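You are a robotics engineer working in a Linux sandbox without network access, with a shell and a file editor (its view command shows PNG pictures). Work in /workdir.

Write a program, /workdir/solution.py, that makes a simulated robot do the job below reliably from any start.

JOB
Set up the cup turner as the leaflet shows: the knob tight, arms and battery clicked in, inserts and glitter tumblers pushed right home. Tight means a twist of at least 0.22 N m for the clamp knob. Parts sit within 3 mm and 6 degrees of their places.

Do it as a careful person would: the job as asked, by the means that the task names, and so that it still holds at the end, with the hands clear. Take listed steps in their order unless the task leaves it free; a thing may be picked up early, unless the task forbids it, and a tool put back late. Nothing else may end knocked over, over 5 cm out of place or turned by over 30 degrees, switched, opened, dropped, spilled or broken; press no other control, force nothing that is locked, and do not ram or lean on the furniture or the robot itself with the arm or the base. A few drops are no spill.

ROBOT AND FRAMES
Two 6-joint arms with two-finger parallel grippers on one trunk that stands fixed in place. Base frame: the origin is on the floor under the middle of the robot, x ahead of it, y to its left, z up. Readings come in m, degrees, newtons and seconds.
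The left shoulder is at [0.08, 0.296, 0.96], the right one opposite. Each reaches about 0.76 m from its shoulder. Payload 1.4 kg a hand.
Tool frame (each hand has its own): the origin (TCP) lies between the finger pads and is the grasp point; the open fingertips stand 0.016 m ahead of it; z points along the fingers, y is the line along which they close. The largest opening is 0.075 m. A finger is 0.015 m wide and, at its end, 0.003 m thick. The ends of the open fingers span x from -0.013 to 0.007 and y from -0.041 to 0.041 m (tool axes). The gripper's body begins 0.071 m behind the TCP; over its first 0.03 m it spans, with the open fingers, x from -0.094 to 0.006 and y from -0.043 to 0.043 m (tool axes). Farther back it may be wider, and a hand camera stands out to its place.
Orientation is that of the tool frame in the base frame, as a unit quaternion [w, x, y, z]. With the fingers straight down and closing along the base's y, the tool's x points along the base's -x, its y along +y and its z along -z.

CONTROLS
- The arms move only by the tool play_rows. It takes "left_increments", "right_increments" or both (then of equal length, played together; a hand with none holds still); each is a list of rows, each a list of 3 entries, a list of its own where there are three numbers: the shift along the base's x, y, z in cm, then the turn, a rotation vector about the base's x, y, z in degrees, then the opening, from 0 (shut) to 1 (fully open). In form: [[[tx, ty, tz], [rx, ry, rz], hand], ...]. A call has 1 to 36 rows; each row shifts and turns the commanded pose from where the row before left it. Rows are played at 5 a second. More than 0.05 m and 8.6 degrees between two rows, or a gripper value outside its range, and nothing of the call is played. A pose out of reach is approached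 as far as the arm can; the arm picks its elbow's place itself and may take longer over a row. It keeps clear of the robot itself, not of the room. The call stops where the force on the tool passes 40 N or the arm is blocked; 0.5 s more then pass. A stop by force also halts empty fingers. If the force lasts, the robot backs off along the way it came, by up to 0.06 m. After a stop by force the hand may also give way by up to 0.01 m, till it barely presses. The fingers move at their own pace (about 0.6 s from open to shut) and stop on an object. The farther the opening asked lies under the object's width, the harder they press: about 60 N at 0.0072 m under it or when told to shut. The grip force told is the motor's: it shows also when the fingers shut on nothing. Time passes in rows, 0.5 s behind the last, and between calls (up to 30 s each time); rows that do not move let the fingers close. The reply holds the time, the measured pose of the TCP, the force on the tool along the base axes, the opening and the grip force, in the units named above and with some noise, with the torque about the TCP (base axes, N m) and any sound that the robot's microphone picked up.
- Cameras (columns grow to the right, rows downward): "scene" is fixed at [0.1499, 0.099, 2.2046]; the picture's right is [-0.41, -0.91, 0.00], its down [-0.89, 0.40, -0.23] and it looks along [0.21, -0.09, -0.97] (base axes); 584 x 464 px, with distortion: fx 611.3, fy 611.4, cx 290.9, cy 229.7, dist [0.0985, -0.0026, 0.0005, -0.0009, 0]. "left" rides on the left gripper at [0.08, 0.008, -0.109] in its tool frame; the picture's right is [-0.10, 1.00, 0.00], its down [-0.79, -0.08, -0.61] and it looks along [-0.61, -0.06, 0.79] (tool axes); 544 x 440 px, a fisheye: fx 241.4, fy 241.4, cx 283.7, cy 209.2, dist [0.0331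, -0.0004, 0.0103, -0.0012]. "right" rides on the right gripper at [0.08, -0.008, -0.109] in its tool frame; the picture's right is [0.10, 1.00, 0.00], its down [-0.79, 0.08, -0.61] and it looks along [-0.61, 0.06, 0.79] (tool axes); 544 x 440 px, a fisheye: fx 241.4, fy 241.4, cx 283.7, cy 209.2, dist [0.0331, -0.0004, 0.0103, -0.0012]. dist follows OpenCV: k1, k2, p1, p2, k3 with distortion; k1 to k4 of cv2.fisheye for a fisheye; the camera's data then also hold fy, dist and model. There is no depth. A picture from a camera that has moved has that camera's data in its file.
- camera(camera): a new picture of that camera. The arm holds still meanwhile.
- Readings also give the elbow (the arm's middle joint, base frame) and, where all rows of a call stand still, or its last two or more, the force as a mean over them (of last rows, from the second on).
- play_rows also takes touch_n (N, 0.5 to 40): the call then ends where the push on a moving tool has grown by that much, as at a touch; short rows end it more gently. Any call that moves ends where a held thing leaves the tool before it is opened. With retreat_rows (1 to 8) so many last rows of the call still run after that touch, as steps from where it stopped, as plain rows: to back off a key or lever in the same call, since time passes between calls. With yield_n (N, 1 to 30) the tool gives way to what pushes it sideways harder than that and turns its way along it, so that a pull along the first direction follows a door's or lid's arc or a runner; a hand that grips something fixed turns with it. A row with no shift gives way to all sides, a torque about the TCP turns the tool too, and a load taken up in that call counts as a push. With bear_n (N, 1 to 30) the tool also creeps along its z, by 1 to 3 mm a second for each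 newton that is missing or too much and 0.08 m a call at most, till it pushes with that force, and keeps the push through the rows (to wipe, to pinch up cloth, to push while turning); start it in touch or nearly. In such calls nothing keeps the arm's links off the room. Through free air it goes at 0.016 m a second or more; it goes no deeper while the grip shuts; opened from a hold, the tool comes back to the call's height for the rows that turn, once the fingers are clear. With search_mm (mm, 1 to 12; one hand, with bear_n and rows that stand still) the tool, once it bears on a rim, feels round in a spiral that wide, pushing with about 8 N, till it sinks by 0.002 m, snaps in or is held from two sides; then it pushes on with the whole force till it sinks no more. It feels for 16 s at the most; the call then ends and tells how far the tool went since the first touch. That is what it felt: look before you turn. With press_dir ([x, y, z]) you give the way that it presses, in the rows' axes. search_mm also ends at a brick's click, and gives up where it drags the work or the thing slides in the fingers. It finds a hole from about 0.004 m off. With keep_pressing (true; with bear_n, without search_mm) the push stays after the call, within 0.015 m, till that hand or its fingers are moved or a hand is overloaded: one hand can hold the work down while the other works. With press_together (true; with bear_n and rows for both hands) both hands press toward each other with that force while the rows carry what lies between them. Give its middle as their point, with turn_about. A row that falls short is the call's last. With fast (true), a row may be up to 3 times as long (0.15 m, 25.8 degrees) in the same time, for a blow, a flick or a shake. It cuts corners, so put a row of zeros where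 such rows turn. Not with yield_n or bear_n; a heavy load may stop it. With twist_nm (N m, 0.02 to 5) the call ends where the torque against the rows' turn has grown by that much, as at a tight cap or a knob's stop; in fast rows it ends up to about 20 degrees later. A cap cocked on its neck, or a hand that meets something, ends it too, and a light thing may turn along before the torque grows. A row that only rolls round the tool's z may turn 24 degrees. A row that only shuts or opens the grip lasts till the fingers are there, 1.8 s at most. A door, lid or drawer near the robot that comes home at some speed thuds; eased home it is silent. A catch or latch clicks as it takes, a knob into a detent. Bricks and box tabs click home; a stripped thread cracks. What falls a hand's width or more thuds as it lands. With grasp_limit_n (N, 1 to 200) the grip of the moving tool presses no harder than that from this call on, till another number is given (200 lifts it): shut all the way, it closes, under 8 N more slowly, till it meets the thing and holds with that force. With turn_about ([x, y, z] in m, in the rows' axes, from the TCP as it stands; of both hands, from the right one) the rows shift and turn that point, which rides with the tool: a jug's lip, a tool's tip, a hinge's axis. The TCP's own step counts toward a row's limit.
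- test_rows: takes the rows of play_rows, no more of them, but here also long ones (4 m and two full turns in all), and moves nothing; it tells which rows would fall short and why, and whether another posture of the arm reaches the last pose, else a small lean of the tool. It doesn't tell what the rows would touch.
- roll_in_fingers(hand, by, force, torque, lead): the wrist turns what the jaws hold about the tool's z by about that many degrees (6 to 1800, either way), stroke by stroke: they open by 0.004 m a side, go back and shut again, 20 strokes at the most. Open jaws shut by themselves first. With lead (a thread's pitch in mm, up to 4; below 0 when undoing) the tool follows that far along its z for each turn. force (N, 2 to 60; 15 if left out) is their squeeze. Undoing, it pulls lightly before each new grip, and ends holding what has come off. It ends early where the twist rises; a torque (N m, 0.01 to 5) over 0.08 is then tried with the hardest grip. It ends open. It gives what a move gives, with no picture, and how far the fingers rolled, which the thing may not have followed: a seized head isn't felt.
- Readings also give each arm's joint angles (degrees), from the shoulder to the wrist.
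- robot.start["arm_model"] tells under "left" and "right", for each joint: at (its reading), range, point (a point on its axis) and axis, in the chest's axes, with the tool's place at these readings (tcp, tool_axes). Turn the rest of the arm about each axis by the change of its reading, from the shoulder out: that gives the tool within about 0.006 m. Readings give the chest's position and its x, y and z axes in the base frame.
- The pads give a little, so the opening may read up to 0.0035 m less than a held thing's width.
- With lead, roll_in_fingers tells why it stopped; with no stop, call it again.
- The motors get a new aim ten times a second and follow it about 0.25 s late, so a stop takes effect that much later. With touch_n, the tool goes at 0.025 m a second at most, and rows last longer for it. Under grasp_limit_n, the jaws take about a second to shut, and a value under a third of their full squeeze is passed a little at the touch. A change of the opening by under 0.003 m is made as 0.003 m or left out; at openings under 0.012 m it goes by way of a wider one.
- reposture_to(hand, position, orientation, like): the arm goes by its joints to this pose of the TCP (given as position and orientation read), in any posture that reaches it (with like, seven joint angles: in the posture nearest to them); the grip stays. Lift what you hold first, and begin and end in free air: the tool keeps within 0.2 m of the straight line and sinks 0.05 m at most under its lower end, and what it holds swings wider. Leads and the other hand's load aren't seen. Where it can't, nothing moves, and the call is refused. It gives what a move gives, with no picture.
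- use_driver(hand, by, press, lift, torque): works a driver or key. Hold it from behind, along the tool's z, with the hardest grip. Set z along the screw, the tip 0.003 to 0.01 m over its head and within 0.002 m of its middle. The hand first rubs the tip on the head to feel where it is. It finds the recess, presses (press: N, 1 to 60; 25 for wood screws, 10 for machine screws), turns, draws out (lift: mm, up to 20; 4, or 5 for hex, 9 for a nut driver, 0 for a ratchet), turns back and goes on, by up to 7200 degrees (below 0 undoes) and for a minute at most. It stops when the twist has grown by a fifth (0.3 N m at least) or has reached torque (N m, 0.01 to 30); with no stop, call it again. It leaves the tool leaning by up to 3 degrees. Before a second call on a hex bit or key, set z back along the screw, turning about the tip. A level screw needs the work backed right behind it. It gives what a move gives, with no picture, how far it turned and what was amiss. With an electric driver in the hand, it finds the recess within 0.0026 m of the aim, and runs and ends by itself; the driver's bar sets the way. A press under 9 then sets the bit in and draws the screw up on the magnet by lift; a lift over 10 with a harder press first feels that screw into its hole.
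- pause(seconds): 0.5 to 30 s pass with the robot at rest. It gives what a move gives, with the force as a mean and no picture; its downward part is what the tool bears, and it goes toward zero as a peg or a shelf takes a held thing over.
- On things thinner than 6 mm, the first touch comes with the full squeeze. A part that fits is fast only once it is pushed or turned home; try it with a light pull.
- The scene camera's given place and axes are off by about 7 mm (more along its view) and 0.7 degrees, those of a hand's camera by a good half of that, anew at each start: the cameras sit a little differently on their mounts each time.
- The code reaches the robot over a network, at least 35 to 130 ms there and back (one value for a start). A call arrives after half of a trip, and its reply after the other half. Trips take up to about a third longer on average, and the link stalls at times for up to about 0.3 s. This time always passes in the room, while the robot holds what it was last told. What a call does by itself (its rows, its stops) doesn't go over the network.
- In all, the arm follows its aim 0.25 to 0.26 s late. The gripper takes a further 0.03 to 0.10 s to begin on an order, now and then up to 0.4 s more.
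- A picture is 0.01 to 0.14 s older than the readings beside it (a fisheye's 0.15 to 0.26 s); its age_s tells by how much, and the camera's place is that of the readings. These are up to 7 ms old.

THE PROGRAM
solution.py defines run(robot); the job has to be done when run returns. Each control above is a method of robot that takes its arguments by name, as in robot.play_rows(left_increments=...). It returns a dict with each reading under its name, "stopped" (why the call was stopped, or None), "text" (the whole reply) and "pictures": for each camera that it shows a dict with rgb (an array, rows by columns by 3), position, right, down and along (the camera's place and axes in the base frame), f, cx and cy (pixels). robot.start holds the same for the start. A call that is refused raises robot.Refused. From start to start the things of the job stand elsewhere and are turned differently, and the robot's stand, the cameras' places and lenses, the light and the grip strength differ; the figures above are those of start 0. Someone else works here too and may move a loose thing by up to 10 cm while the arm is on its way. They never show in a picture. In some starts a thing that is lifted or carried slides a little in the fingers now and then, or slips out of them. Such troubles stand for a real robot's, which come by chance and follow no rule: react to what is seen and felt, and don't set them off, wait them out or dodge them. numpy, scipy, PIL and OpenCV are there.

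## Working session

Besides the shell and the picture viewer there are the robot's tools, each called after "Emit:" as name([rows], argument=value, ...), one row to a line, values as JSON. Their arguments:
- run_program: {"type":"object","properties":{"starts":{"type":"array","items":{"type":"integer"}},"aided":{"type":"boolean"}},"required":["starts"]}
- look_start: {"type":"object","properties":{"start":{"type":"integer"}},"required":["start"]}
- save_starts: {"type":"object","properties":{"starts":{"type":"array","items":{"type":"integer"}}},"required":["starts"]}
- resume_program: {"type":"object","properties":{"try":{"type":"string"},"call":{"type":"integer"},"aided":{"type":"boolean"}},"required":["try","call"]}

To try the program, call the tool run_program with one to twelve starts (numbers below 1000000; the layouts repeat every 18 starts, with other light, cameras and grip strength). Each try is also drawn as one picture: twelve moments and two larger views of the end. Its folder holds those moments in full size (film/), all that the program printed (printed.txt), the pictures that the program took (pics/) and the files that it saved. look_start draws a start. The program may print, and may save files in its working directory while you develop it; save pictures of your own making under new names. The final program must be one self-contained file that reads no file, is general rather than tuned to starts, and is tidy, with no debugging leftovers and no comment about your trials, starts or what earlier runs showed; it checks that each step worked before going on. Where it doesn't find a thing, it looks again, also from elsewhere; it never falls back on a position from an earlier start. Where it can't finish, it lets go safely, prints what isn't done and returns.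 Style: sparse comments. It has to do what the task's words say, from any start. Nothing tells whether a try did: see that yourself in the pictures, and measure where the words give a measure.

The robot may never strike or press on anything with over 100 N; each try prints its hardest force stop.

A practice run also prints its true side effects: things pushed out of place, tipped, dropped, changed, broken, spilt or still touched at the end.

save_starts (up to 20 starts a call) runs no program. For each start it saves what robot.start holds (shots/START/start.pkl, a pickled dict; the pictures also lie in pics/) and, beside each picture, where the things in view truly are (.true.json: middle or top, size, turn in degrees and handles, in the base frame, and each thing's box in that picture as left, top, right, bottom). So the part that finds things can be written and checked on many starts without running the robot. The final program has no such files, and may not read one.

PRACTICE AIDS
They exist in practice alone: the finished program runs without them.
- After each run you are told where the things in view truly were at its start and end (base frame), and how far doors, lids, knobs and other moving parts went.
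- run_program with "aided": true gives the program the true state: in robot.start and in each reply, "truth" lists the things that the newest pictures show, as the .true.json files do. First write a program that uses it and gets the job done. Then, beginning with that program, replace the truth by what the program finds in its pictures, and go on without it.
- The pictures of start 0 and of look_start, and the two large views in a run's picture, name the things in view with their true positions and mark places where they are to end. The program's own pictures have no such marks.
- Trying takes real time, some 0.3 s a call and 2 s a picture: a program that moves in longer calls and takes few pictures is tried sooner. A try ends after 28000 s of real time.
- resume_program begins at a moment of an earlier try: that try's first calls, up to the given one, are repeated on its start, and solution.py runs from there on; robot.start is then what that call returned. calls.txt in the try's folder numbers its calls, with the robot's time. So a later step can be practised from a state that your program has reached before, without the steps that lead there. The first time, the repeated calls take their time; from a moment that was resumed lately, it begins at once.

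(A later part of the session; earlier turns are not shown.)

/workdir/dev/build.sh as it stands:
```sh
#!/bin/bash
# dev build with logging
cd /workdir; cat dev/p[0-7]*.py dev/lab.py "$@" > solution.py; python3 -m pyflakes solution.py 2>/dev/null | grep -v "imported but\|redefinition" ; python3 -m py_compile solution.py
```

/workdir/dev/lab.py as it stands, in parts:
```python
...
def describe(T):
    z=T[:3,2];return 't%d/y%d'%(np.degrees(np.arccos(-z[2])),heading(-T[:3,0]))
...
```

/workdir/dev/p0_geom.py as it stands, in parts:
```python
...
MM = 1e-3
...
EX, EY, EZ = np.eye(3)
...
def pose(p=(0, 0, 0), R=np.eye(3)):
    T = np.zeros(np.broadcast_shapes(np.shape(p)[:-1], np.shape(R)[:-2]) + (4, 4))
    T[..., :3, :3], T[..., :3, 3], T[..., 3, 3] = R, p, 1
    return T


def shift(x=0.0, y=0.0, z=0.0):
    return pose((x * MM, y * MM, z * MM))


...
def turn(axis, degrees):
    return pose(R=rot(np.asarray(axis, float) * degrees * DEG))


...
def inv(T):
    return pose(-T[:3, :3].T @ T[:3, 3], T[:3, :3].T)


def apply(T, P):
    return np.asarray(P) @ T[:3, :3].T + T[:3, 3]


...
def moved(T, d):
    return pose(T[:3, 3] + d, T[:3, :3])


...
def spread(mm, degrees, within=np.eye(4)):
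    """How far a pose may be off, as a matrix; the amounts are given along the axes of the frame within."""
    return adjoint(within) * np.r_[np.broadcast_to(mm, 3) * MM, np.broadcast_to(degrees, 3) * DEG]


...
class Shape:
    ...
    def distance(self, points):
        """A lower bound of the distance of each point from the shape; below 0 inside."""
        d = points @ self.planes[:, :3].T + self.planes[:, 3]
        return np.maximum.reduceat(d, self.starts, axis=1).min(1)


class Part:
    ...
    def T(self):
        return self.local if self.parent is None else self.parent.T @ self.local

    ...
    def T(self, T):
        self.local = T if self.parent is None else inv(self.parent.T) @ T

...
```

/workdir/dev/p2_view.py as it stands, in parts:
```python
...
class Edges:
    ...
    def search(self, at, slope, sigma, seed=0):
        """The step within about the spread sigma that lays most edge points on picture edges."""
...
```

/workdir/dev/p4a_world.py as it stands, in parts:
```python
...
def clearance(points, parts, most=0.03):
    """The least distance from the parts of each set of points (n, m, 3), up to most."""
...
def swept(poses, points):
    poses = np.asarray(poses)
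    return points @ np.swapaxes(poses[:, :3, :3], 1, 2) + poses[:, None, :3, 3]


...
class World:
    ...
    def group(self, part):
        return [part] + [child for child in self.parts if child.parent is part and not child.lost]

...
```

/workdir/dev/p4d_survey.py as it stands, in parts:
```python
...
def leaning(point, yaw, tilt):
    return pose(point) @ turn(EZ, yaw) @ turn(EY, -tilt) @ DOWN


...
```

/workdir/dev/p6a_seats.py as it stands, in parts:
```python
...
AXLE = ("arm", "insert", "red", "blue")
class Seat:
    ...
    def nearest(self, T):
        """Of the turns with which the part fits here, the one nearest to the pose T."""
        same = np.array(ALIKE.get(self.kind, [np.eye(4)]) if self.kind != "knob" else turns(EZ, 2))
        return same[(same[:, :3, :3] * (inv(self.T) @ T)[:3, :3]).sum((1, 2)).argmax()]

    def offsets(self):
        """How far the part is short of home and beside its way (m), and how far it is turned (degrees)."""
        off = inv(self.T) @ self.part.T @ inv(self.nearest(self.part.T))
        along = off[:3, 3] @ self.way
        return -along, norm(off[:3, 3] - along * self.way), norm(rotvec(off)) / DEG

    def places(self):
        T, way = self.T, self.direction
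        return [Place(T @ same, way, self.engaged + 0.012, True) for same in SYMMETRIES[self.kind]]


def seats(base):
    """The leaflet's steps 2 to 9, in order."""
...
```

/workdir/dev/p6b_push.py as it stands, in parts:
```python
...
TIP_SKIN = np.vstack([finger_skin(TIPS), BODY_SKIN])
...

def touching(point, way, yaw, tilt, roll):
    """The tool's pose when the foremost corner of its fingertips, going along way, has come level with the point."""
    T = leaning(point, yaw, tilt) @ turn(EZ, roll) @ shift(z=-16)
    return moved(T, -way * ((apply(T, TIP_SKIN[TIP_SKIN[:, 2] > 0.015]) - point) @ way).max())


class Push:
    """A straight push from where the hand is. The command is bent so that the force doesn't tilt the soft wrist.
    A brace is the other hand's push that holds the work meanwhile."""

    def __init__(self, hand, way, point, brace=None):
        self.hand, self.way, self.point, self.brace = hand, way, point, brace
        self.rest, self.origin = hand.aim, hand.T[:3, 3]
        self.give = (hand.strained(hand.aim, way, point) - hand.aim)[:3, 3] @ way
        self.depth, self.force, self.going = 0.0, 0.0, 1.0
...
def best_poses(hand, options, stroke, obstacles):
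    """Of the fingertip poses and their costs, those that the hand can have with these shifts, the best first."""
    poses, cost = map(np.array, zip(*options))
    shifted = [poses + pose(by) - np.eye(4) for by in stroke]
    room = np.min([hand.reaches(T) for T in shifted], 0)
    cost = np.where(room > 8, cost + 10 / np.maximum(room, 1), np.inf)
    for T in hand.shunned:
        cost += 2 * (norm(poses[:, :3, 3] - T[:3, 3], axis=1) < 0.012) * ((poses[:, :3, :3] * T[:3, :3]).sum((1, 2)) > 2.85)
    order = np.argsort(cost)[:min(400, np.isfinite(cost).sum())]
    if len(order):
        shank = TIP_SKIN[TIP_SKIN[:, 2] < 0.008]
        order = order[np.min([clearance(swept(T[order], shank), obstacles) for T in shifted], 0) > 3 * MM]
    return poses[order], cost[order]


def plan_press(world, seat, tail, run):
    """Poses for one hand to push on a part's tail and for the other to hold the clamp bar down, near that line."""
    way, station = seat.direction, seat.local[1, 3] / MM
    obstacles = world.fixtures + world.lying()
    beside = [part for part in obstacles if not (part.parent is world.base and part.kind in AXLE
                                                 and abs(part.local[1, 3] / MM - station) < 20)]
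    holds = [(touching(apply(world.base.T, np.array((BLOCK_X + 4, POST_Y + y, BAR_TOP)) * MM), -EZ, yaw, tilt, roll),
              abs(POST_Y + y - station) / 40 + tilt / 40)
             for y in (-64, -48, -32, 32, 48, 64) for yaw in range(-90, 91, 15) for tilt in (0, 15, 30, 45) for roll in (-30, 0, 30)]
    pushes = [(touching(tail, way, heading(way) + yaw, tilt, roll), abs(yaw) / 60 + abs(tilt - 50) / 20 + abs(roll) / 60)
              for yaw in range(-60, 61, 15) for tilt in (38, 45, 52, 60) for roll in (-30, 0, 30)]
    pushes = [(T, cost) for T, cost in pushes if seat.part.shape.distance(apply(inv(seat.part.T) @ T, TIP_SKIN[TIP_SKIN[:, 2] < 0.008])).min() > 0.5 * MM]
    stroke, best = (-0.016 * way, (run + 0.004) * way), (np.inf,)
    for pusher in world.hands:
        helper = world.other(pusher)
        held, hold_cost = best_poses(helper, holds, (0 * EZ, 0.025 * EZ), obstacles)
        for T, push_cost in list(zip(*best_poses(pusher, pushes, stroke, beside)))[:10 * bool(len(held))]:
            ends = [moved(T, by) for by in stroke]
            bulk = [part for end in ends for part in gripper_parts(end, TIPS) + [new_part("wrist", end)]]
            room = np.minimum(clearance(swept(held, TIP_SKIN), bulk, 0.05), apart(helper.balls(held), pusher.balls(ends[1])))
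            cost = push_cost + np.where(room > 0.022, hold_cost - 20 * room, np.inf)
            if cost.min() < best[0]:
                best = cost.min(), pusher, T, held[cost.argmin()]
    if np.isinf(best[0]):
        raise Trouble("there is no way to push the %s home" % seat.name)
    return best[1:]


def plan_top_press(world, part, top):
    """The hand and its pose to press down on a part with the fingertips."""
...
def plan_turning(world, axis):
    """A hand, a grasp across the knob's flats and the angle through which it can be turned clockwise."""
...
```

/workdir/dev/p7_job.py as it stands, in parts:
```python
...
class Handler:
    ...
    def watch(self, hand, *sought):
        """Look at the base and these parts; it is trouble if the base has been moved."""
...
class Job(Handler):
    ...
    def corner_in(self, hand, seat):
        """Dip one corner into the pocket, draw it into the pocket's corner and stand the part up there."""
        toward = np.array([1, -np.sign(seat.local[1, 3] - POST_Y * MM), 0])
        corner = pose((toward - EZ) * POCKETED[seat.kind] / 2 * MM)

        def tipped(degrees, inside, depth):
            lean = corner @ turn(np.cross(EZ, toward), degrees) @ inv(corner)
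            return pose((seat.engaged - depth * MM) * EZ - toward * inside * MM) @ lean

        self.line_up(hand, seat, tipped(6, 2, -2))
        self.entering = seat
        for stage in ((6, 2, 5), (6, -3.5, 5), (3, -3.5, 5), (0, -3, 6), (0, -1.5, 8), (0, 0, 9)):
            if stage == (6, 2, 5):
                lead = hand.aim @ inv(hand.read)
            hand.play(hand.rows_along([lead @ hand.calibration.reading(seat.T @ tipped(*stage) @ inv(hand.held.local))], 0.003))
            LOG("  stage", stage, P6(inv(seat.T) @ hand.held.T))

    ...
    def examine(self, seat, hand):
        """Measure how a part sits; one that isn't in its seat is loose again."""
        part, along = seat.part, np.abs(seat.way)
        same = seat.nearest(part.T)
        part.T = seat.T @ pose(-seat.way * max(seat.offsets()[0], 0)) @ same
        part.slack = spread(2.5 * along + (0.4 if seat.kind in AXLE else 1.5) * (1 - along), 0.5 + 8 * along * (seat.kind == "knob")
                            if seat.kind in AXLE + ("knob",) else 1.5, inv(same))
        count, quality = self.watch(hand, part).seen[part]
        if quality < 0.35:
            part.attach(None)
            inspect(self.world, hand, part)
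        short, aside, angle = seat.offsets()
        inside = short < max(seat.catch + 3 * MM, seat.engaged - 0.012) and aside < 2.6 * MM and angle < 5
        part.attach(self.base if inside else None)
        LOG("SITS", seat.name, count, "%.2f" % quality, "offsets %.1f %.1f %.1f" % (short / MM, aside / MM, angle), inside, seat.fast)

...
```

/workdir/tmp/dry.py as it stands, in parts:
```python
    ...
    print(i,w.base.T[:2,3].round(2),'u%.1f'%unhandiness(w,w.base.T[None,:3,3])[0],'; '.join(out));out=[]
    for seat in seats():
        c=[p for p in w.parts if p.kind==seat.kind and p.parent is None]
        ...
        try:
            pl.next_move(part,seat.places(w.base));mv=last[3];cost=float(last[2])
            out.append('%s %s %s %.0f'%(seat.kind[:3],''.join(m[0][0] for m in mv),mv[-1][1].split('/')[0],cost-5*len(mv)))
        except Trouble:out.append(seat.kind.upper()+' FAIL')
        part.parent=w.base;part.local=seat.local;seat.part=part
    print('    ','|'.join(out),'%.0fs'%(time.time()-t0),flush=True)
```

```bash
cd /workdir && python3 - <<'E'
s=open('dev/p7_job.py').read()
old=s[s.index("        part, along = seat.part, np.abs(seat.way)"):s.index("        count, quality = self.watch(hand, part).seen[part]")]
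new='''        part, same = seat.part, seat.nearest(seat.part.T)
        part.T = seat.T @ pose(-seat.way * max(seat.offsets()[0], 0)) @ same
        mm, degrees = (0.4, 0.6) if seat.kind in AXLE else (0.5, (1, 1, 8)) if seat.kind == "knob" else (1.5, 1.5)
        part.slack = spread(np.where(seat.way, 2.5, mm), degrees, inv(same))
'''
s=s.replace(old,new)
s=s.replace('''        for stage in ((6, 2, 5), (6, -3.5, 5), (3, -3.5, 5), (0, -3, 6), (0, -1.5, 8), (0, 0, 9)):
            if stage == (6, 2, 5):
                lead = hand.aim @ inv(hand.read)
''','''        lead = hand.aim @ inv(hand.read)
        for stage in ((6, 2, 5), (6, -3.5, 5), (3, -3.5, 5), (0, -3, 6), (0, -1.5, 8), (0, 0, 9)):
''')
open('dev/p7_job.py','w').write(s)
s=open('tmp/dry.py').read()
s=s.replace("for seat in seats():","for seat in seats(w.base):").replace("seat.places(w.base)","seat.places()")
s=s.replace("part.parent=w.base;part.local=seat.local;seat.part=part","""part.parent=w.base;part.local=seat.local;seat.part=part
        try:
            if seat.kind=='knob':h,g,sp=plan_turning(w,seat.T@shift(z=7.5)@turn(EZ,i*7));out[-1]+=' T(%s %s %d)'%(h.side[0],describe(g),sp)
            if seat.kind in AXLE:
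                t1=time.time();h,T,H=plan_press(w,seat,apply(part.T,(part.shape.corners[:,0].min(),0,0))+0.014*EZ*(seat.kind=='insert'),0.003);out[-1]+=' P(%s %s %s %d)'%(h.side[0],describe(T),describe(H),apply(inv(w.base.T)@H,(0,0,.016))[1]*1e3-seat.local[1,3]*1e3)
            if seat.kind=='battery':h,T=plan_top_press(w,part,apply(part.T,(0,0,.021)));out[-1]+=' P(%s %s)'%(h.side[0],describe(T))
        except Trouble as e:out[-1]+=' PFAIL'""")
open('tmp/dry.py','w').write(s)
E
python3 tmp/dry.py 1 4 13 & python3 tmp/dry.py 10 15 > tmp/o.txt; wait; cat tmp/o.txt
```

```text
1 [0.38 0.05] u1.6 
     mot l t19 0|mot r t19 1|bar l t19 1|kno l t19 1 T(l t10/y0 120)|pan l t19 0|pan r t19 0|arm l t30 1 P(r t52/y88 t0/y75 0)|arm l t30 1 P(r t52/y88 t14/y-90 0)|ins l t15 1 P(r t52/y88 t0/y75 0)|ins r t14 1 P(r t38/y0 t0/y75 0)|red r t24 0 P(r t52/y88 t0/y75 0)|blu l t19 0 P(r t52/y88 t14/y-75 0)|bat rr t50 3 P(r t0/y-59) 39s
4 [0.46 0.12] u2.1 
     mot l t19 0|mot r t40 1|bar l t19 1|kno l t19 0 T(l t19/y0 120)|pan l t19 0|pan r t19 0|arm l t30 0 P(r t52/y14 t14/y-75 0)|arm l t30 0 P(r t52/y14 t14/y-90 0)|ins l t19 0 P(r t52/y14 t14/y-75 0)|ins l t20 0 P(r t52/y0 t29/y-75 0)|red l t29 1 P(r t52/y14 t14/y-75 0)|blu l t19 0 P(r t52/y0 t29/y-93 0)|bat rr t50 2 P(l t19/y-29) 17s
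13 [0.41 0.02] u0.3 clear motor 5.3 [  35. -200.   31.]; drag r t30/y88 28/28 (40,0,-0)
     mot l t20 0|mot r t20 1|bar l t30 3|kno l t20 1 T(l t19/y-59 120)|pan l t20 0|pan r t20 0|arm l t30 1 P(r t52/y72 t14/y-90 0)|arm r t30 1 P(l t52/y-74 t14/y90 0)|ins l t15 1 P(r t52/y43 t0/y75 0)|ins r t14 1 P(l t52/y-46 t29/y41 0)|red r t20 0 P(r t52/y87 t14/y-75 0)|blu l t20 0 P(l t52/y-74 t14/y75 0)|bat rr t50 2 P(r t0/y-75) 39s
10 [0.42 0.01] u2.1 clear bar 5.3 [ -85. -480.   -3.]; clear knob 5.3 [ -45. -360.   10.]; drag r t40/y0 16/16 (-100,30,0)
     mot l t30 1|mot r t40 1|bar r t30 1|kno r t30 0 T(l t29/y-59 120)|pan l t19 0|pan rr t19 4|arm l t15 2 P(r t52/y73 t14/y-90 0)|arm r t30 0 P(l t52/y-73 t14/y90 0)|ins l t19 0 P(r t52/y73 t14/y-59 0)|ins r t19 0 P(l t52/y-45 t29/y41 0)|red r t19 0 P(r t52/y73 t14/y-75 0)|blu l t19 0 P(l t52/y-73 t14/y75 0)|bat rr t49 2 P(r t0/y-75) 43s
15 [0.43 0.04] u0.5 
     mot l t19 0|mot r t30 1|bar l t20 1|kno l t20 0 T(l t19/y-59 120)|pan l t19 0|pan r t19 0|arm l t30 0 P(r t52/y31 t14/y-75 0)|arm r t30 0 P(r t52/y31 t29/y-75 0)|ins l t10 0 P(r t52/y31 t14/y-59 0)|ins r t19 0 P(r t38/y0 t29/y-90 0)|red r t24 0 P(r t52/y74 t14/y-75 0)|blu l t19 0 P(r t52/y46 t29/y-41 0)|bat rr t50 2 P(r t0/y-75) 27s
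```

```bash
cd /workdir && python3 - <<'E'
s=open('dev/p6b_push.py').read()
old=s[s.index("def touching("):s.index("class Push:")]
new='''def touching(point, way, yaw, tilt, roll):
    """The tool's pose when its fingertips, going along way, meet the point with their foremost edge."""
    T = leaning(point, yaw, tilt) @ turn(EZ, roll)
    corners = TIP_CORNERS @ T[:3, :3].T
    behind = (corners @ way).max() - corners @ way
    return moved(T, -np.average(corners + np.outer(behind, way), 0, np.exp(-behind / (3 * MM))))


'''
s=s.replace(old,new)
s=s.replace('''FLEX =''','''TIP_CORNERS = np.array(list(itertools.product((6.3, -5.7), (6.8, -6.8), [16]))) * MM
SHANK_SKIN = TIP_SKIN[TIP_SKIN[:, 2] < 0.008]
FLEX =''')
s=s.replace('''        shank = TIP_SKIN[TIP_SKIN[:, 2] < 0.008]
        order = order[np.min([clearance(swept(T[order], shank), obstacles) for T in shifted], 0) > 3 * MM]''','''        order = order[np.min([clearance(swept(T[order], SHANK_SKIN), obstacles) for T in shifted], 0) > 3 * MM]''')
s=s.replace('''    pushes = [(T, cost) for T, cost in pushes if seat.part.shape.distance(apply(inv(seat.part.T) @ T, TIP_SKIN[TIP_SKIN[:, 2] < 0.008])).min() > 0.5 * MM]
''','''    pushes = [(T, cost) for T, cost in pushes if clearance(swept([T], SHANK_SKIN), [seat.part])[0] > 0.5 * MM]
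''')
s=s.replace("abs(yaw) / 60 + abs(tilt - 50) / 20","(yaw / 45) ** 2 + abs(tilt - 50) / 20")
open('dev/p6b_push.py','w').write(s)
E
python3 tmp/dry.py 1 & python3 tmp/dry.py 10 15 > tmp/o.txt; wait; cat tmp/o.txt; dev/build.sh
```

```text
1 [0.38 0.05] u1.6 
     mot l t19 0|mot r t19 1|bar l t19 1|kno l t19 1 T(l t10/y0 120)|pan l t19 0|pan r t19 0|arm l t30 1 P(r t52/y88 t0/y75 0)|arm l t30 1 P(r t52/y88 t14/y-90 -2)|ins l t15 1 P(r t52/y88 t0/y75 0)|ins r t14 1 P(r t38/y0 t0/y75 0)|red r t24 0 P(r t52/y88 t0/y75 0)|blu l t19 0 P(r t52/y88 t14/y-75 -2)|bat rr t50 3 P(r t0/y-59) 36s
10 [0.42 0.01] u2.1 clear bar 5.3 [ -85. -480.   -3.]; clear knob 5.3 [ -45. -360.   10.]; drag r t40/y0 16/16 (-100,30,0)
     mot l t30 1|mot r t40 1|bar r t30 1|kno r t30 0 T(l t29/y-59 120)|pan l t19 0|pan rr t19 4|arm l t15 2 P(r t52/y73 t14/y-90 -2)|arm r t30 0 P(l t52/y-73 t14/y90 2)|ins l t19 0 P(r t52/y73 t14/y-75 -2)|ins r t19 0 P(l t52/y-73 t14/y75 2)|red r t19 0 P(r t52/y73 t14/y-75 -2)|blu l t19 0 P(l t52/y-73 t14/y75 2)|bat rr t49 2 P(r t0/y-75) 42s
15 [0.43 0.04] u0.5 
     mot l t19 0|mot r t30 1|bar l t20 1|kno l t20 0 T(l t19/y-59 120)|pan l t19 0|pan r t19 0|arm l t30 0 P(r t52/y59 t14/y-90 -2)|arm r t30 0 P(r t52/y31 t29/y-75 -4)|ins l t10 0 P(r t52/y59 t14/y-75 -2)|ins r t19 0 P(r t52/y31 t29/y-59 -3)|red r t24 0 P(r t52/y74 t14/y-60 -1)|blu l t19 0 P(r t52/y31 t29/y-59 -3)|bat rr t50 2 P(r t0/y-75) 29s
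```

Emit:
run_program(starts=[195,185,189,180], aided=true)

```text
start 195: the program ran to its end; ended at 805 s after 563 calls; force stops 0; side effects: none; picture: runs/028_start195/film.png
truly, at the start (base frame, m): turner base middle [0.433, 0.044, 0.807], turned -89.0 degrees; turner motor middle [0.494, 0.231, 0.779], turned -89.0 degrees; drip pan middle [0.433, 0.435, 0.756], turned -51.0 degrees; cup insert middle [0.325, 0.32, 0.778], turned -89.0 degrees; glitter tumbler middle [0.45, -0.233, 0.783], turned -89.0 degrees; turner motor middle [0.487, -0.123, 0.779], turned 1.0 degrees; drip pan middle [0.39, -0.374, 0.756], turned 3.0 degrees; cup insert middle [0.339, -0.236, 0.778], turned -89.0 degrees; glitter tumbler middle [0.436, 0.323, 0.783], turned -89.0 degrees; clamp bar middle [0.287, 0.086, 0.753], turned -89.0 degrees; turner arm middle [0.341, 0.214, 0.76], turned -89.0 degrees; turner arm middle [0.35, -0.13, 0.76], turned -89.0 degrees; clamp knob middle [0.311, -0.071, 0.758], turned 97.0 degrees; battery pack middle [0.245, -0.147, 0.761], turned -179.0 degrees; work board middle [0.418, 0.044, 0.744], turned -89.0 degrees; cup rest middle [0.405, -0.234, 0.753], turned -89.0 degrees
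truly, at the end (base frame, m): turner base middle [0.433, 0.044, 0.807], turned -89.0 degrees; turner motor middle [0.485, 0.114, 0.811], turned -89.0 degrees; drip pan middle [0.433, 0.435, 0.756], turned -51.0 degrees; cup insert middle [0.325, 0.32, 0.778], turned -89.0 degrees; glitter tumbler middle [0.45, -0.233, 0.783], turned -89.0 degrees; turner motor middle [0.499, -0.432, 0.771], turned -90.0 degrees; drip pan middle [0.39, -0.374, 0.756], turned 3.0 degrees; cup insert middle [0.339, -0.236, 0.778], turned -89.0 degrees; glitter tumbler middle [0.436, 0.323, 0.783], turned -89.0 degrees; clamp bar middle [0.287, 0.086, 0.753], turned -89.0 degrees; turner arm middle [0.341, 0.214, 0.76], turned -89.0 degrees; turner arm middle [0.35, -0.13, 0.76], turned -89.0 degrees; clamp knob middle [0.311, -0.071, 0.758], turned 97.0 degrees; battery pack middle [0.245, -0.147, 0.761], turned -179.0 degrees; cup rest middle [0.391, 0.322, 0.753], turned -89.0 degrees; cup rest middle [0.405, -0.234, 0.753], turned -89.0 degrees
left motor: the left motor didn't go in
right motor: no free way for the right hand
right motor: no free way for the right hand
right motor: no free way for the right hand
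right motor: the motor can't be got hold of
right motor: the motor can't be got hold of
right motor: the motor can't be got hold of
right motor: the motor can't be got hold of
right motor: there is no way to take the motor
right motor: there is no way to take the motor
right motor: there is no way to take the motor
right motor: there is no way to take the motor
right motor: there is no way to take the motor
right motor: there is no way to take the motor
right motor: there is no way to take the motor
right motor: there is no way to take the motor
right motor: there is no way to take the motor
Stopped: the right motor could not be fitted
Not done: right motor, clamp bar, clamp knob, left drip pan, right drip pan, left arm, right arm, left insert, right insert, left tumbler, right tumbler, battery

start 185: the program ran to its end; ended at 313 s after 185 calls; force stops 0; side effects: none; picture: runs/028_start185/film.png
truly, at the start (base frame, m): turner base middle [0.424, 0.026, 0.807], turned -90.0 degrees; turner motor middle [0.491, 0.211, 0.779], turned -90.0 degrees; drip pan middle [0.458, 0.426, 0.756], turned -21.0 degrees; cup insert middle [0.324, 0.305, 0.778], turned -90.0 degrees; glitter tumbler middle [0.433, -0.252, 0.783], turned -90.0 degrees; turner motor middle [0.473, -0.143, 0.779], turned 0.0 degrees; drip pan middle [0.501, -0.385, 0.756], turned 29.0 degrees; cup insert middle [0.322, -0.251, 0.778], turned -90.0 degrees; glitter tumbler middle [0.435, 0.304, 0.783], turned -90.0 degrees; clamp bar middle [0.279, 0.072, 0.753], turned -90.0 degrees; turner arm middle [0.337, 0.199, 0.76], turned -90.0 degrees; turner arm middle [0.336, -0.145, 0.76], turned -90.0 degrees; clamp knob middle [0.21, -0.077, 0.755], turned 76.0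 degrees; battery pack middle [0.27, -0.354, 0.763], turned -2.0 degrees; work board middle [0.409, 0.026, 0.744], turned -90.0 degrees; cup rest middle [0.39, 0.305, 0.753], turned -90.0 degrees
truly, at the end (base frame, m): turner base middle [0.424, 0.026, 0.807], turned -90.0 degrees; turner motor middle [0.477, 0.094, 0.811], turned -90.0 degrees; drip pan middle [0.458, 0.426, 0.756], turned -21.0 degrees; cup insert middle [0.324, 0.305, 0.778], turned -90.0 degrees; glitter tumbler middle [0.433, -0.252, 0.783], turned -90.0 degrees; turner motor middle [0.434, -0.448, 0.771], turned -120.0 degrees; drip pan middle [0.501, -0.385, 0.756], turned 29.0 degrees; cup insert middle [0.322, -0.251, 0.778], turned -90.0 degrees; glitter tumbler middle [0.435, 0.304, 0.783], turned -90.0 degrees; clamp bar middle [0.279, 0.072, 0.753], turned -90.0 degrees; turner arm middle [0.337, 0.199, 0.76], turned -90.0 degrees; turner arm middle [0.336, -0.145, 0.76], turned -90.0 degrees; clamp knob middle [0.21, -0.077, 0.755], turned 76.0 degrees; battery pack middle [0.27, -0.354, 0.763], turned -2.0 degrees; cup rest middle [0.388, -0.251, 0.753], turned -90.0 degrees; cup rest middle [0.39, 0.305, 0.753], turned -90.0 degrees
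right motor: no free way for the right hand
right motor: no free way for the right hand
right motor: no free way for the right hand
right motor: there is no way to take the motor
right motor: there is no way to take the motor
right motor: there is no way to take the motor
right motor: there is no way to take the motor
right motor: there is no way to take the motor
right motor: there is no way to take the motor
right motor: there is no way to take the motor
right motor: there is no way to take the motor
right motor: there is no way to take the motor
right motor: there is no way to take the motor
right motor: there is no way to take the motor
right motor: there is no way to take the motor
right motor: there is no way to take the motor
Stopped: the right motor could not be fitted
Not done: right motor, clamp bar, clamp knob, left drip pan, right drip pan, left arm, right arm, left insert, right insert, left tumbler, right tumbler, battery

start 189: the program ran to its end; ended at 4110 s after 3657 calls; force stops 0; side effects: none; picture: runs/028_start189/film.png
truly, at the start (base frame, m): turner base middle [0.432, 0.08, 0.807], turned -176.0 degrees; turner motor middle [0.482, 0.227, 0.779], turned -91.0 degrees; drip pan middle [0.437, 0.437, 0.756], turned -3.0 degrees; cup insert middle [0.318, 0.324, 0.778], turned -91.0 degrees; glitter tumbler middle [0.415, -0.235, 0.783], turned -91.0 degrees; turner motor middle [0.458, -0.127, 0.779], turned -1.0 degrees; drip pan middle [0.423, -0.347, 0.756], turned 56.0 degrees; cup insert middle [0.304, -0.232, 0.778], turned -91.0 degrees; glitter tumbler middle [0.429, 0.321, 0.783], turned -91.0 degrees; clamp bar middle [0.268, 0.092, 0.753], turned -91.0 degrees; turner arm middle [0.329, 0.218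, 0.76], turned -91.0 degrees; turner arm middle [0.32, -0.126, 0.76], turned -91.0 degrees; clamp knob middle [0.235, -0.017, 0.758], turned 101.0 degrees; battery pack middle [0.567, -0.24, 0.761], turned -1.0 degrees; cup rest middle [0.37, -0.234, 0.753], turned -91.0 degrees; work board middle [0.397, 0.044, 0.744], turned -91.0 degrees
truly, at the end (base frame, m): turner base middle [0.439, 0.031, 0.807], turned -94.0 degrees; turner motor middle [0.497, 0.096, 0.811], turned -94.0 degrees; drip pan middle [0.476, 0.223, 0.756], turned -105.0 degrees; cup insert middle [0.318, 0.324, 0.778], turned -91.0 degrees; glitter tumbler middle [0.415, -0.235, 0.783], turned -91.0 degrees; turner motor middle [0.49, 0.0, 0.811], turned -94.0 degrees; drip pan middle [0.423, -0.347, 0.756], turned 56.0 degrees; cup insert middle [0.304, -0.232, 0.778], turned -91.0 degrees; glitter tumbler middle [0.429, 0.321, 0.783], turned -91.0 degrees; clamp bar middle [0.503, 0.048, 0.847], turned 86.0 degrees; turner arm middle [0.329, 0.218, 0.76], turned -91.0 degrees; turner arm middle [0.32, -0.126, 0.76], turned -91.0 degrees; clamp knob middle [0.502, 0.047, 0.862], turned 120.0 degrees; battery pack middle [0.567, -0.24, 0.761], turned -1.0 degrees; cup rest middle [0.37, -0.234, 0.753], turned -91.0 degrees; cup rest middle [0.384, 0.322, 0.753], turned -91.0 degrees
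clamp knob: the clamp knob didn't go in
clamp knob: the clamp knob didn't go in
clamp knob: the clamp knob didn't go in
left drip pan: the pan can't be got hold of
left drip pan: the pan can't be got hold of
left drip pan: the pan can't be got hold of
left drip pan: the pan can't be got hold of
left drip pan: the pan can't be got hold of
left drip pan: the pan can't be got hold of
left drip pan: the pan can't be got hold of
left drip pan: the pan can't be got hold of
left drip pan: the pan can't be got hold of
left drip pan: the pan can't be got hold of
left drip pan: the pan can't be got hold of
left drip pan: the pan can't be got hold of
left drip pan: the pan can't be got hold of
left drip pan: the pan can't be got hold of
left drip pan: the pan can't be got hold of
left drip pan: the pan can't be got hold of
Stopped: the left drip pan could not be fitted
Not done: left drip pan, right drip pan, left arm, right arm, left insert, right insert, left tumbler, right tumbler, battery

start 180: the program ran to its end; ended at 845 s after 669 calls; force stops 0; side effects: none; picture: runs/028_start180/film.png
truly, at the start (base frame, m): turner base middle [0.526, 0.105, 0.807], turned -88.0 degrees; turner motor middle [0.586, 0.292, 0.779], turned -88.0 degrees; drip pan middle [0.43, 0.481, 0.756], turned -107.0 degrees; cup insert middle [0.417, 0.38, 0.778], turned -88.0 degrees; glitter tumbler middle [0.544, -0.173, 0.783], turned -88.0 degrees; turner motor middle [0.581, -0.062, 0.779], turned 2.0 degrees; drip pan middle [0.641, -0.32, 0.754], turned -104.0 degrees; cup insert middle [0.433, -0.176, 0.778], turned -88.0 degrees; glitter tumbler middle [0.528, 0.383, 0.783], turned -88.0 degrees; clamp bar middle [0.347, 0.13, 0.753], turned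 -100.0 degrees; turner arm middle [0.433, 0.274, 0.76], turned -88.0 degrees; turner arm middle [0.443, -0.069, 0.76], turned -88.0 degrees; clamp knob middle [0.314, -0.011, 0.755], turned 86.0 degrees; battery pack middle [0.668, -0.13, 0.763], turned -9.0 degrees; cup rest middle [0.483, 0.382, 0.753], turned -88.0 degrees; cup rest middle [0.499, -0.174, 0.753], turned -88.0 degrees
truly, at the end (base frame, m): turner base middle [0.444, 0.097, 0.807], turned -87.0 degrees; turner motor middle [0.494, 0.168, 0.811], turned -87.0 degrees; drip pan middle [0.43, 0.481, 0.756], turned -107.0 degrees; cup insert middle [0.417, 0.38, 0.778], turned -88.0 degrees; glitter tumbler middle [0.544, -0.173, 0.783], turned -88.0 degrees; turner motor middle [0.512, -0.376, 0.771], turned -75.0 degrees; drip pan middle [0.641, -0.32, 0.754], turned -104.0 degrees; cup insert middle [0.433, -0.176, 0.778], turned -88.0 degrees; glitter tumbler middle [0.528, 0.383, 0.783], turned -88.0 degrees; clamp bar middle [0.434, 0.582, 0.745], turned 14.0 degrees; turner arm middle [0.433, 0.274, 0.76], turned -88.0 degrees; turner arm middle [0.443, -0.069, 0.76], turned -88.0 degrees; clamp knob middle [0.314, -0.011, 0.755], turned 86.0 degrees; battery pack middle [0.668, -0.13, 0.763], turned -9.0 degrees; cup rest middle [0.483, 0.382, 0.753], turned -88.0 degrees; cup rest middle [0.499, -0.174, 0.753], turned -88.0 degrees
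right motor: no free way for the right hand
right motor: no free way for the right hand
right motor: no free way for the right hand
right motor: no free way for the right hand
right motor: no free way for the right hand
right motor: no free way for the right hand
right motor: the motor can't be got hold of
right motor: the motor can't be got hold of
right motor: there is no way to take the motor
right motor: there is no way to take the motor
right motor: there is no way to take the motor
right motor: there is no way to take the motor
right motor: there is no way to take the motor
right motor: there is no way to take the motor
right motor: there is no way to take the motor
right motor: there is no way to take the motor
Stopped: the right motor could not be fitted
Not done: right motor, clamp bar, clamp knob, left drip pan, right drip pan, left arm, right arm, left insert, right insert, left tumbler, right tumbler, battery
```

```bash
cd /workdir; cat > dev/show.py <<'E'
import sys,re
f=sys.argv[1];a=int(sys.argv[2]) if len(sys.argv)>2 else 0;b=int(sys.argv[3]) if len(sys.argv)>3 else 10**6
lvl=int(sys.argv[4]) if len(sys.argv)>4 else 0
if not f.startswith('runs'):
    import glob;r,s=f.split('_');f=glob.glob('runs/%03d_start%s'%(int(r),s))[0]
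n=0;push=[]
for l in open(f if f.endswith('txt') else f+'/log.txt'):
    m=re.search(r'#(\d+)',l)
    if m:n=int(m.group(1))
    if not a<=n<=b:continue
    l=l.rstrip().replace('np.float64','').replace('array','').replace('np.int64','')
    l=re.sub(r'; the commanded pose (is now the measured one|now lies on the row.s line, as far along as the tool got)','',l)
    if l.startswith('    push'):push.append(l.split()[1]);continue
    if l.startswith('    circle'):push.append('O'+l.split()[1]);continue
    if l.startswith('  #') and lvl<2 and not re.search("stopped|heard|reach",l):continue
    if push:
        if lvl>=0:print('   push',' '.join(push)[:500])
        push=[]
    if l.startswith(' look') and lvl<3:l=re.sub(r' (board|rest):\S+','',l);l=re.sub(r' \w+:\d+/0\.(4[5-9]|[5-9]\d)','',l);l=re.sub(r' \w+:\d\d?/\S+| cpu\S+','',l)
    if l.startswith('  #') and lvl<3:l=re.sub(r' M \[[^\]]*\]','',l)
    if lvl<1 and l.startswith((' look','   sought','   held','  stage','  relocate')):continue
    if lvl<0 and l.startswith(('  stroke','GRIP','LINED','PLAN','PUT','TRUTH start')):continue
    if l[0].isupper():l='%d '%n+l
    print(re.sub(r' +',' ',l)[:700 if 'TRUTH' in l else 260])
E
python3 dev/show.py 28_195 0 175 1
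```

```text
0 TRUTH start [433.0 44.0 748.0|0.0 0.0 1.0] base [ 0. 0. 59.] y0 t0; motor [ 64. 186. 31.] y0 t90; pan [ 7. 391. 8.] y38 t0; insert [-103. 278. 30.] y0 t90; tumbler [ 12. -277. 35.] y0 t90; motor [ 51. -168. 31.] y90 t90; pan [ -50. -417. 8.] y92 t8; insert [ -99. -278. 30.] y0 t90; tumbler [ 8. 279. 35.] y0 t90; bar [-145. 45. 5.] y0 t0; arm [-89. 172. 12.] y0 t90; arm [ -86. -173. 12.] y0 t90; knob [-124. -113. 10.] y-174 t0; pack [-191. -188. 13.] y-90 t96; board [-15. 0. -4.] y0 t0; rest [ -33. -277. 5.] y0 t0
25 SURVEY base 1.45 rest 0.94 rest 0.58 red 1.29 blue 1.28 insert 1.35 insert 1.35 pan 1.34 pan 1.16 motor 1.42 motor 1.27 battery 1.19 bar 1.56 arm 1.36 arm 1.32 knob 1.18
25 PLAN motor 5.5 [('left', 't19/y1', '[-3.4 0.0 21.4|0.0 160.0 0.0]', (0.008), 0)]
 look #30 left q0.60 corr [-1.1 0.9 -0.0|0.1 -0.1 0.0] pan:106/0.41
 sought motor q0.53 moved [0.1 -0.7 -0.2|-0.5 -0.2 0.1] true(base) [ 64.3 185.9 31. ] err [ 2.2 -0.6 -0. ] t90
 relocate motor 1 stayed 1.07 found 1.09 [-0.1 0.0 0.0|0.1 0.3 -0.1]
 look #34 left q0.56 corr [-0.4 0.7 -0.0|-0.0 -0.0 -0.1] motor:178/0.43
 sought motor q0.43 moved [-0.1 -0.2 0.3|0.2 -0.4 -0.0] true(base) [ 64.3 185.9 31. ] err [ 2.5 -0.9 -0. ] t90
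38 GRIP motor 45.6 of 46.0 [0.0 -0.2 -0.1|-0.0 -0.2 0.2]
 look #40 left q0.62 corr [0.7 -0.1 0.7|-0.0 0.1 0.0]
 held q0.51 moved [-0.5 0.1 0.5|0.1 0.1 0.1] err [-0.3 3.3 0.9] y-89.0 t90
 look #43 left q0.67 corr [-0.3 0.1 -0.1|0.0 -0.0 0.1]
 sought base q0.68 moved [0.2 0.1 -0.1|0.0 0.0 0.1] err [1.6 2.9 1.1] y-89.0 t0
 held q0.59 moved [0.2 -0.2 -0.5|-0.1 0.5 -0.4] true(base) [ 55.2 66. 126. ] err [-0.3 -0. 0. ] t83
 look #45 left q0.67 corr [-0.6 0.5 0.0|-0.1 -0.0 -0.1]
 sought base q0.69 moved [-0.0 -0.4 -0.1|0.0 0.0 0.0] err [1.6 2.5 1. ] y-89.0 t0
 held q0.58 moved [-0.2 -0.1 0.2|-0.1 -0.2 -0.2] true(base) [ 53.2 69.1 101. ] err [-0.2 -1.7 1.1] t83
 look #49 left q0.65 corr [0.3 0.4 -0.1|-0.0 0.1 -0.0]
 sought base q0.66 moved [0.1 -0.2 -0.1|0.0 0.0 -0.0] err [1.7 2.4 1. ] y-89.0 t0
 held q0.56 moved [-0.2 -0.1 0.3|-0.0 -0.3 -0.2] true(base) [55.2 68. 90. ] err [-0.8 -0.4 0.5] t83
53 LINED left motor [0.0 -0.6 0.0|-0.3 0.1 0.0] t15/y0
 stage (6, 2, 5) [1.9 -2.3 15.1|5.8 5.9 0.1]
 stage (6, -3.5, 5) [2.1 -4.4 14.6|6.4 7.1 -0.0]
 stage (3, -3.5, 5) [1.5 -2.2 10.4|4.2 3.9 -0.3]
 stage (0, -3, 6) [0.1 0.0 6.4|0.9 0.7 -0.2]
 stage (0, -1.5, 8) [0.3 0.4 5.2|0.3 0.3 -0.3]
 stage (0, 0, 9) [-0.4 1.2 3.0|0.2 -0.1 -0.2]
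   push 1.1/1.7/4 1.8/3.8/6 2.2/6.3/6 2.8/8.6/5 O2.5/9.0 O2.3/9.2 O2.4/9.0
 look #68 left q0.63 corr [-0.1 -0.2 -0.0|-0.0 0.3 0.2]
 sought base q0.63 moved [-0.1 0.7 -0.1|-0.0 -0.0 -0.1] err [1.6 3.1 0.9] y-89.0 t0
 held q0.51 moved [-0.6 0.3 -0.4|0.4 1.3 0.6] true(base) [53.2 69.1 67. ] err [-0.6 -1.1 1.8] t89
68 SLID left motor travel 3.0 offsets 5.6 0.7 1.8
69 TROUBLE left motor the left motor didn't go in
 look #76 right q0.65 corr [0.2 0.2 -1.0|-0.1 0.1 -0.2]
 sought base q0.66 moved [-0.2 0.1 0.2|-0.1 0.0 0.1] err [1.5 3.2 1. ] y-89.0 t0
 relocate base 1 stayed 1.30 found 1.39 [0.4 0.6 -0.8|0.1 -0.1 -0.0]
 look #81 left q0.66 corr [-0.5 0.3 -0.7|0.1 -0.1 -0.0]
 sought base q0.67 moved [0.3 -0.4 -0.1|0.0 0.0 -0.1] err [1.7 2.8 1. ] y-89.0 t0
 held q0.58 moved [0.7 0.0 0.2|-0.3 -1.1 0.1] true(base) [ 52.2 67.1 125. ] err [ 0.2 -0.9 1.2] t84
 look #83 left q0.68 corr [0.1 -0.0 0.7|0.0 -0.0 0.0]
 sought base q0.69 moved [-0.0 0.3 -0.0|0.0 0.0 -0.0] err [1.7 3.1 1. ] y-89.0 t0
 held q0.57 moved [0.0 -0.3 -0.0|-0.1 -0.0 -0.7] true(base) [ 55.2 66. 103. ] err [-0.3 -1.1 0.3] t83
 look #87 left q0.69 corr [0.1 0.0 0.2|0.0 -0.0 0.0]
 sought base q0.70 moved [-0.0 0.1 -0.0|0.0 0.0 -0.0] err [1.7 3.2 1. ] y-89.0 t0
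 held q0.59 moved [-0.1 0.0 0.1|-0.0 -0.1 0.1] true(base) [54.2 68.1 90. ] err [-0.2 -1. 1.3] t83
91 LINED left motor [-0.8 -0.1 -1.1|0.1 -0.0 0.2] t15/y0
 stage (6, 2, 5) [2.0 -0.9 15.2|6.0 6.0 -0.1]
 stage (6, -3.5, 5) [2.8 -2.7 14.3|6.5 7.1 -0.4]
 stage (3, -3.5, 5) [2.0 -0.4 14.0|4.2 4.0 -0.2]
 stage (0, -3, 6) [-0.0 1.2 12.7|1.2 0.4 -0.2]
 stage (0, -1.5, 8) [-0.3 1.7 12.6|1.1 0.1 -0.2]
 stage (0, 0, 9) [-0.1 2.2 12.5|0.6 -0.3 -0.2]
   push 0.6/2.3/14 11.4/-7.9/5 12.6/-6.2/9 12.7/-3.5/9 13.3/-1.2/11 14.1/0.8/15 14.4/3.5/16 14.9/5.9/20 15.2/8.5/20
 look #108 left q0.65 corr [-0.9 0.1 -1.0|0.1 -0.1 0.1]
 sought base q0.65 moved [0.2 0.0 -0.0|0.0 0.0 -0.0] err [1.9 3.2 1. ] y-89.0 t0
 held q0.50 moved [-0.7 0.3 -0.5|0.4 1.6 0.5] true(base) [53.2 68.1 63. ] err [-0.6 -0.5 0.3] t89
108 SLID left motor travel 12.5 offsets 0.1 0.8 1.6
 look #111 left q0.65 corr [0.7 0.7 1.3|-0.2 0.1 -0.1]
 sought base q0.66 moved [-0.1 -0.5 0.1|0.0 0.0 0.0] err [1.8 2.7 1.1] y-89.0 t0
 sought motor q0.56 moved [-0.9 -0.3 0.4|-0.0 0.4 0.2] true(base) [53.2 69.1 63. ] err [-0.7 -1. 0.4] t90
111 SITS left motor 146 0.56 offsets 0.3 0.8 0.4 True False
111 HOME left motor
111 PLAN motor 5.7 [('right', 't29/y1', '[-5.0 0.0 20.7|0.0 150.0 0.0]', (0.008), 0)]
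 look #116 right q0.61 corr [-1.7 0.6 0.3|-0.1 0.2 -0.1] bar:102/0.30
 sought motor q0.60 moved [1.6 -0.5 0.2|0.1 0.2 -0.2] true(base) [ 51.1 -167.9 31. ] err [-1.2 -0.9 0.2] t90
 relocate motor 1 stayed 1.41 found 1.47 [-0.1 -0.1 0.1|-0.1 -0.0 -0.1]
 look #120 right q0.58 corr [0.9 -0.3 -0.1|0.1 0.1 0.0]
 sought motor q0.56 moved [-0.2 0.1 0.3|-0.3 -0.0 0.2] true(base) [ 51.1 -167.9 31. ] err [-1.6 -1.5 0.9] t90
124 GRIP motor 45.6 of 46.0 [-0.2 -0.3 0.2|-0.2 -0.1 -0.0]
 look #126 right q0.62 corr [0.5 0.7 0.9|-0.1 0.1 0.0]
 held q0.58 moved [0.8 0.4 0.5|0.1 -0.3 0.6] true(base) [ 50.1 -168.9 76. ] err [-3.2 0.1 1.4] t90
 test #127 (row 34: the arm can't take that pose from this posture; short by 0.01
127 TROUBLE right motor no free way for the right hand
 look #152 left q0.64 corr [0.3 0.1 -1.1|-0.2 -0.0 -0.0]
 sought base q0.67 moved [-0.7 0.3 0.2|0.0 0.1 -0.3] err [1.3 3.9 1.4] y-89.0 t0
 relocate base 1 stayed 1.36 found 1.41 [0.5 -0.9 -1.0|-0.2 -0.1 0.0]
 test #156 (row 33: the arm can't take that pose from this posture; short by 0.02
```

```bash
cd /workdir && for s in 195 185 180 189; do tail -1 runs/028_start$s/log.txt; stat -c %y runs/028_start$s/log.txt runs/028_start$s/solution.py | cut -c12-19; ls runs/028_start$s/v*.jpg | wc -l; done; grep "test #" runs/028_start1{95,85,80}/log.txt | head -12; python3 dev/show.py 28_195 175 420 0 | cut -c1-200 | head -40
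```

```text
END cpu 416 calls 563
15:28:42
15:01:57
110
END cpu 194 calls 185
15:14:28
15:01:58
32
END cpu 454 calls 669
15:30:19
15:01:59
104
END cpu 1001 calls 3657
16:48:10
15:01:54
722
runs/028_start195/log.txt:  test #127 (row 34: the arm can't take that pose from this posture; short by 0.01
runs/028_start195/log.txt:  test #156 (row 33: the arm can't take that pose from this posture; short by 0.02
runs/028_start195/log.txt:  test #176 (row 34: the arm can't take that pose from this posture; short by 0.02
runs/028_start195/log.txt:  test #202 (row 34: the arm can't take that pose from this posture; short by 0.02
runs/028_start180/log.txt:  test #163 (row 34: the arm can't take that pose from this posture; short by 0.02
runs/028_start180/log.txt:  test #183 (row 34: the arm can't take that pose from this posture; short by 0.01
runs/028_start180/log.txt:  test #212 (row 34: the arm can't take that pose from this posture; short by 0.02
runs/028_start180/log.txt:  test #238 (row 34: the arm can't take that pose from this posture; short by 0.02
runs/028_start180/log.txt:  test #258 (row 34: the arm can't take that pose from this posture; short by 0.03
runs/028_start180/log.txt:  test #308 (row 34: the arm can't take that pose from this posture; short by 0.02
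runs/028_start180/log.txt:  test #337 (row 34: the arm can't take that pose from this posture; short by 0.02
runs/028_start180/log.txt:  test #357 (row 34: the arm can't take that pose from this posture; short by 0.02
 test #176 (row 34: the arm can't take that pose from this posture; short by 0.02
176 TROUBLE right motor no free way for the right hand
 test #202 (row 34: the arm can't take that pose from this posture; short by 0.02
202 TROUBLE right motor no free way for the right hand
224 PUT motor [75.0 -480.0 23.0|0.0 0.0 -1.9] t29/y0
245 PLAN motor 9.6 [('right', 't29/y1', '[-5.0 0.0 20.7|0.0 150.0 0.0]', (0.008), 0)]
252 PLAN motor 9.6 [('right', 't29/y1', '[-5.0 0.0 20.7|0.0 150.0 0.0]', (0.008), 0)]
259 PLAN motor 9.6 [('right', 't29/y1', '[-5.0 0.0 20.7|0.0 150.0 0.0]', (0.008), 0)]
266 PLAN motor 9.6 [('right', 't29/y1', '[-5.0 0.0 20.7|0.0 150.0 0.0]', (0.008), 0)]
277 PLAN motor 9.6 [('right', 't29/y1', '[-5.0 0.0 20.7|0.0 150.0 0.0]', (0.008), 0)]
284 PLAN motor 9.6 [('right', 't29/y1', '[-5.0 0.0 20.7|0.0 150.0 0.0]', (0.008), 0)]
291 PLAN motor 9.6 [('right', 't29/y1', '[-5.0 0.0 20.7|0.0 150.0 0.0]', (0.008), 0)]
302 PLAN motor 9.6 [('right', 't29/y1', '[-5.0 0.0 20.7|0.0 150.0 0.0]', (0.008), 0)]
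309 TROUBLE right motor the motor can't be got hold of
313 PLAN motor 9.6 [('right', 't29/y1', '[-5.0 0.0 20.7|0.0 150.0 0.0]', (0.008), 0)]
320 PLAN motor 9.6 [('right', 't29/y1', '[-5.0 0.0 20.7|0.0 150.0 0.0]', (0.008), 0)]
327 PLAN motor 9.6 [('right', 't29/y1', '[-5.0 0.0 20.7|0.0 150.0 0.0]', (0.008), 0)]
338 PLAN motor 9.6 [('right', 't29/y1', '[-5.0 0.0 20.7|0.0 150.0 0.0]', (0.008), 0)]
345 PLAN motor 9.6 [('right', 't29/y1', '[-5.0 0.0 20.7|0.0 150.0 0.0]', (0.008), 0)]
352 PLAN motor 9.6 [('right', 't29/y1', '[-5.0 0.0 20.7|0.0 150.0 0.0]', (0.008), 0)]
359 PLAN motor 9.6 [('right', 't29/y1', '[-5.0 0.0 20.7|0.0 150.0 0.0]', (0.008), 0)]
366 PLAN motor 9.6 [('right', 't29/y1', '[-5.0 0.0 20.7|0.0 150.0 0.0]', (0.008), 0)]
373 TROUBLE right motor the motor can't be got hold of
377 PLAN motor 9.6 [('right', 't29/y1', '[-5.0 0.0 20.7|0.0 150.0 0.0]', (0.008), 0)]
384 PLAN motor 9.6 [('right', 't29/y1', '[-5.0 0.0 20.7|0.0 150.0 0.0]', (0.008), 0)]
391 PLAN motor 9.6 [('right', 't29/y1', '[-5.0 0.0 20.7|0.0 150.0 0.0]', (0.008), 0)]
398 PLAN motor 9.6 [('right', 't29/y1', '[-5.0 0.0 20.7|0.0 150.0 0.0]', (0.008), 0)]
405 PLAN motor 9.6 [('right', 't29/y1', '[-5.0 0.0 20.7|0.0 150.0 0.0]', (0.008), 0)]
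412 PLAN motor 9.6 [('right', 't29/y1', '[-5.0 0.0 20.7|0.0 150.0 0.0]', (0.008), 0)]
419 PLAN motor 9.6 [('right', 't29/y1', '[-5.0 0.0 20.7|0.0 150.0 0.0]', (0.008), 0)]
```

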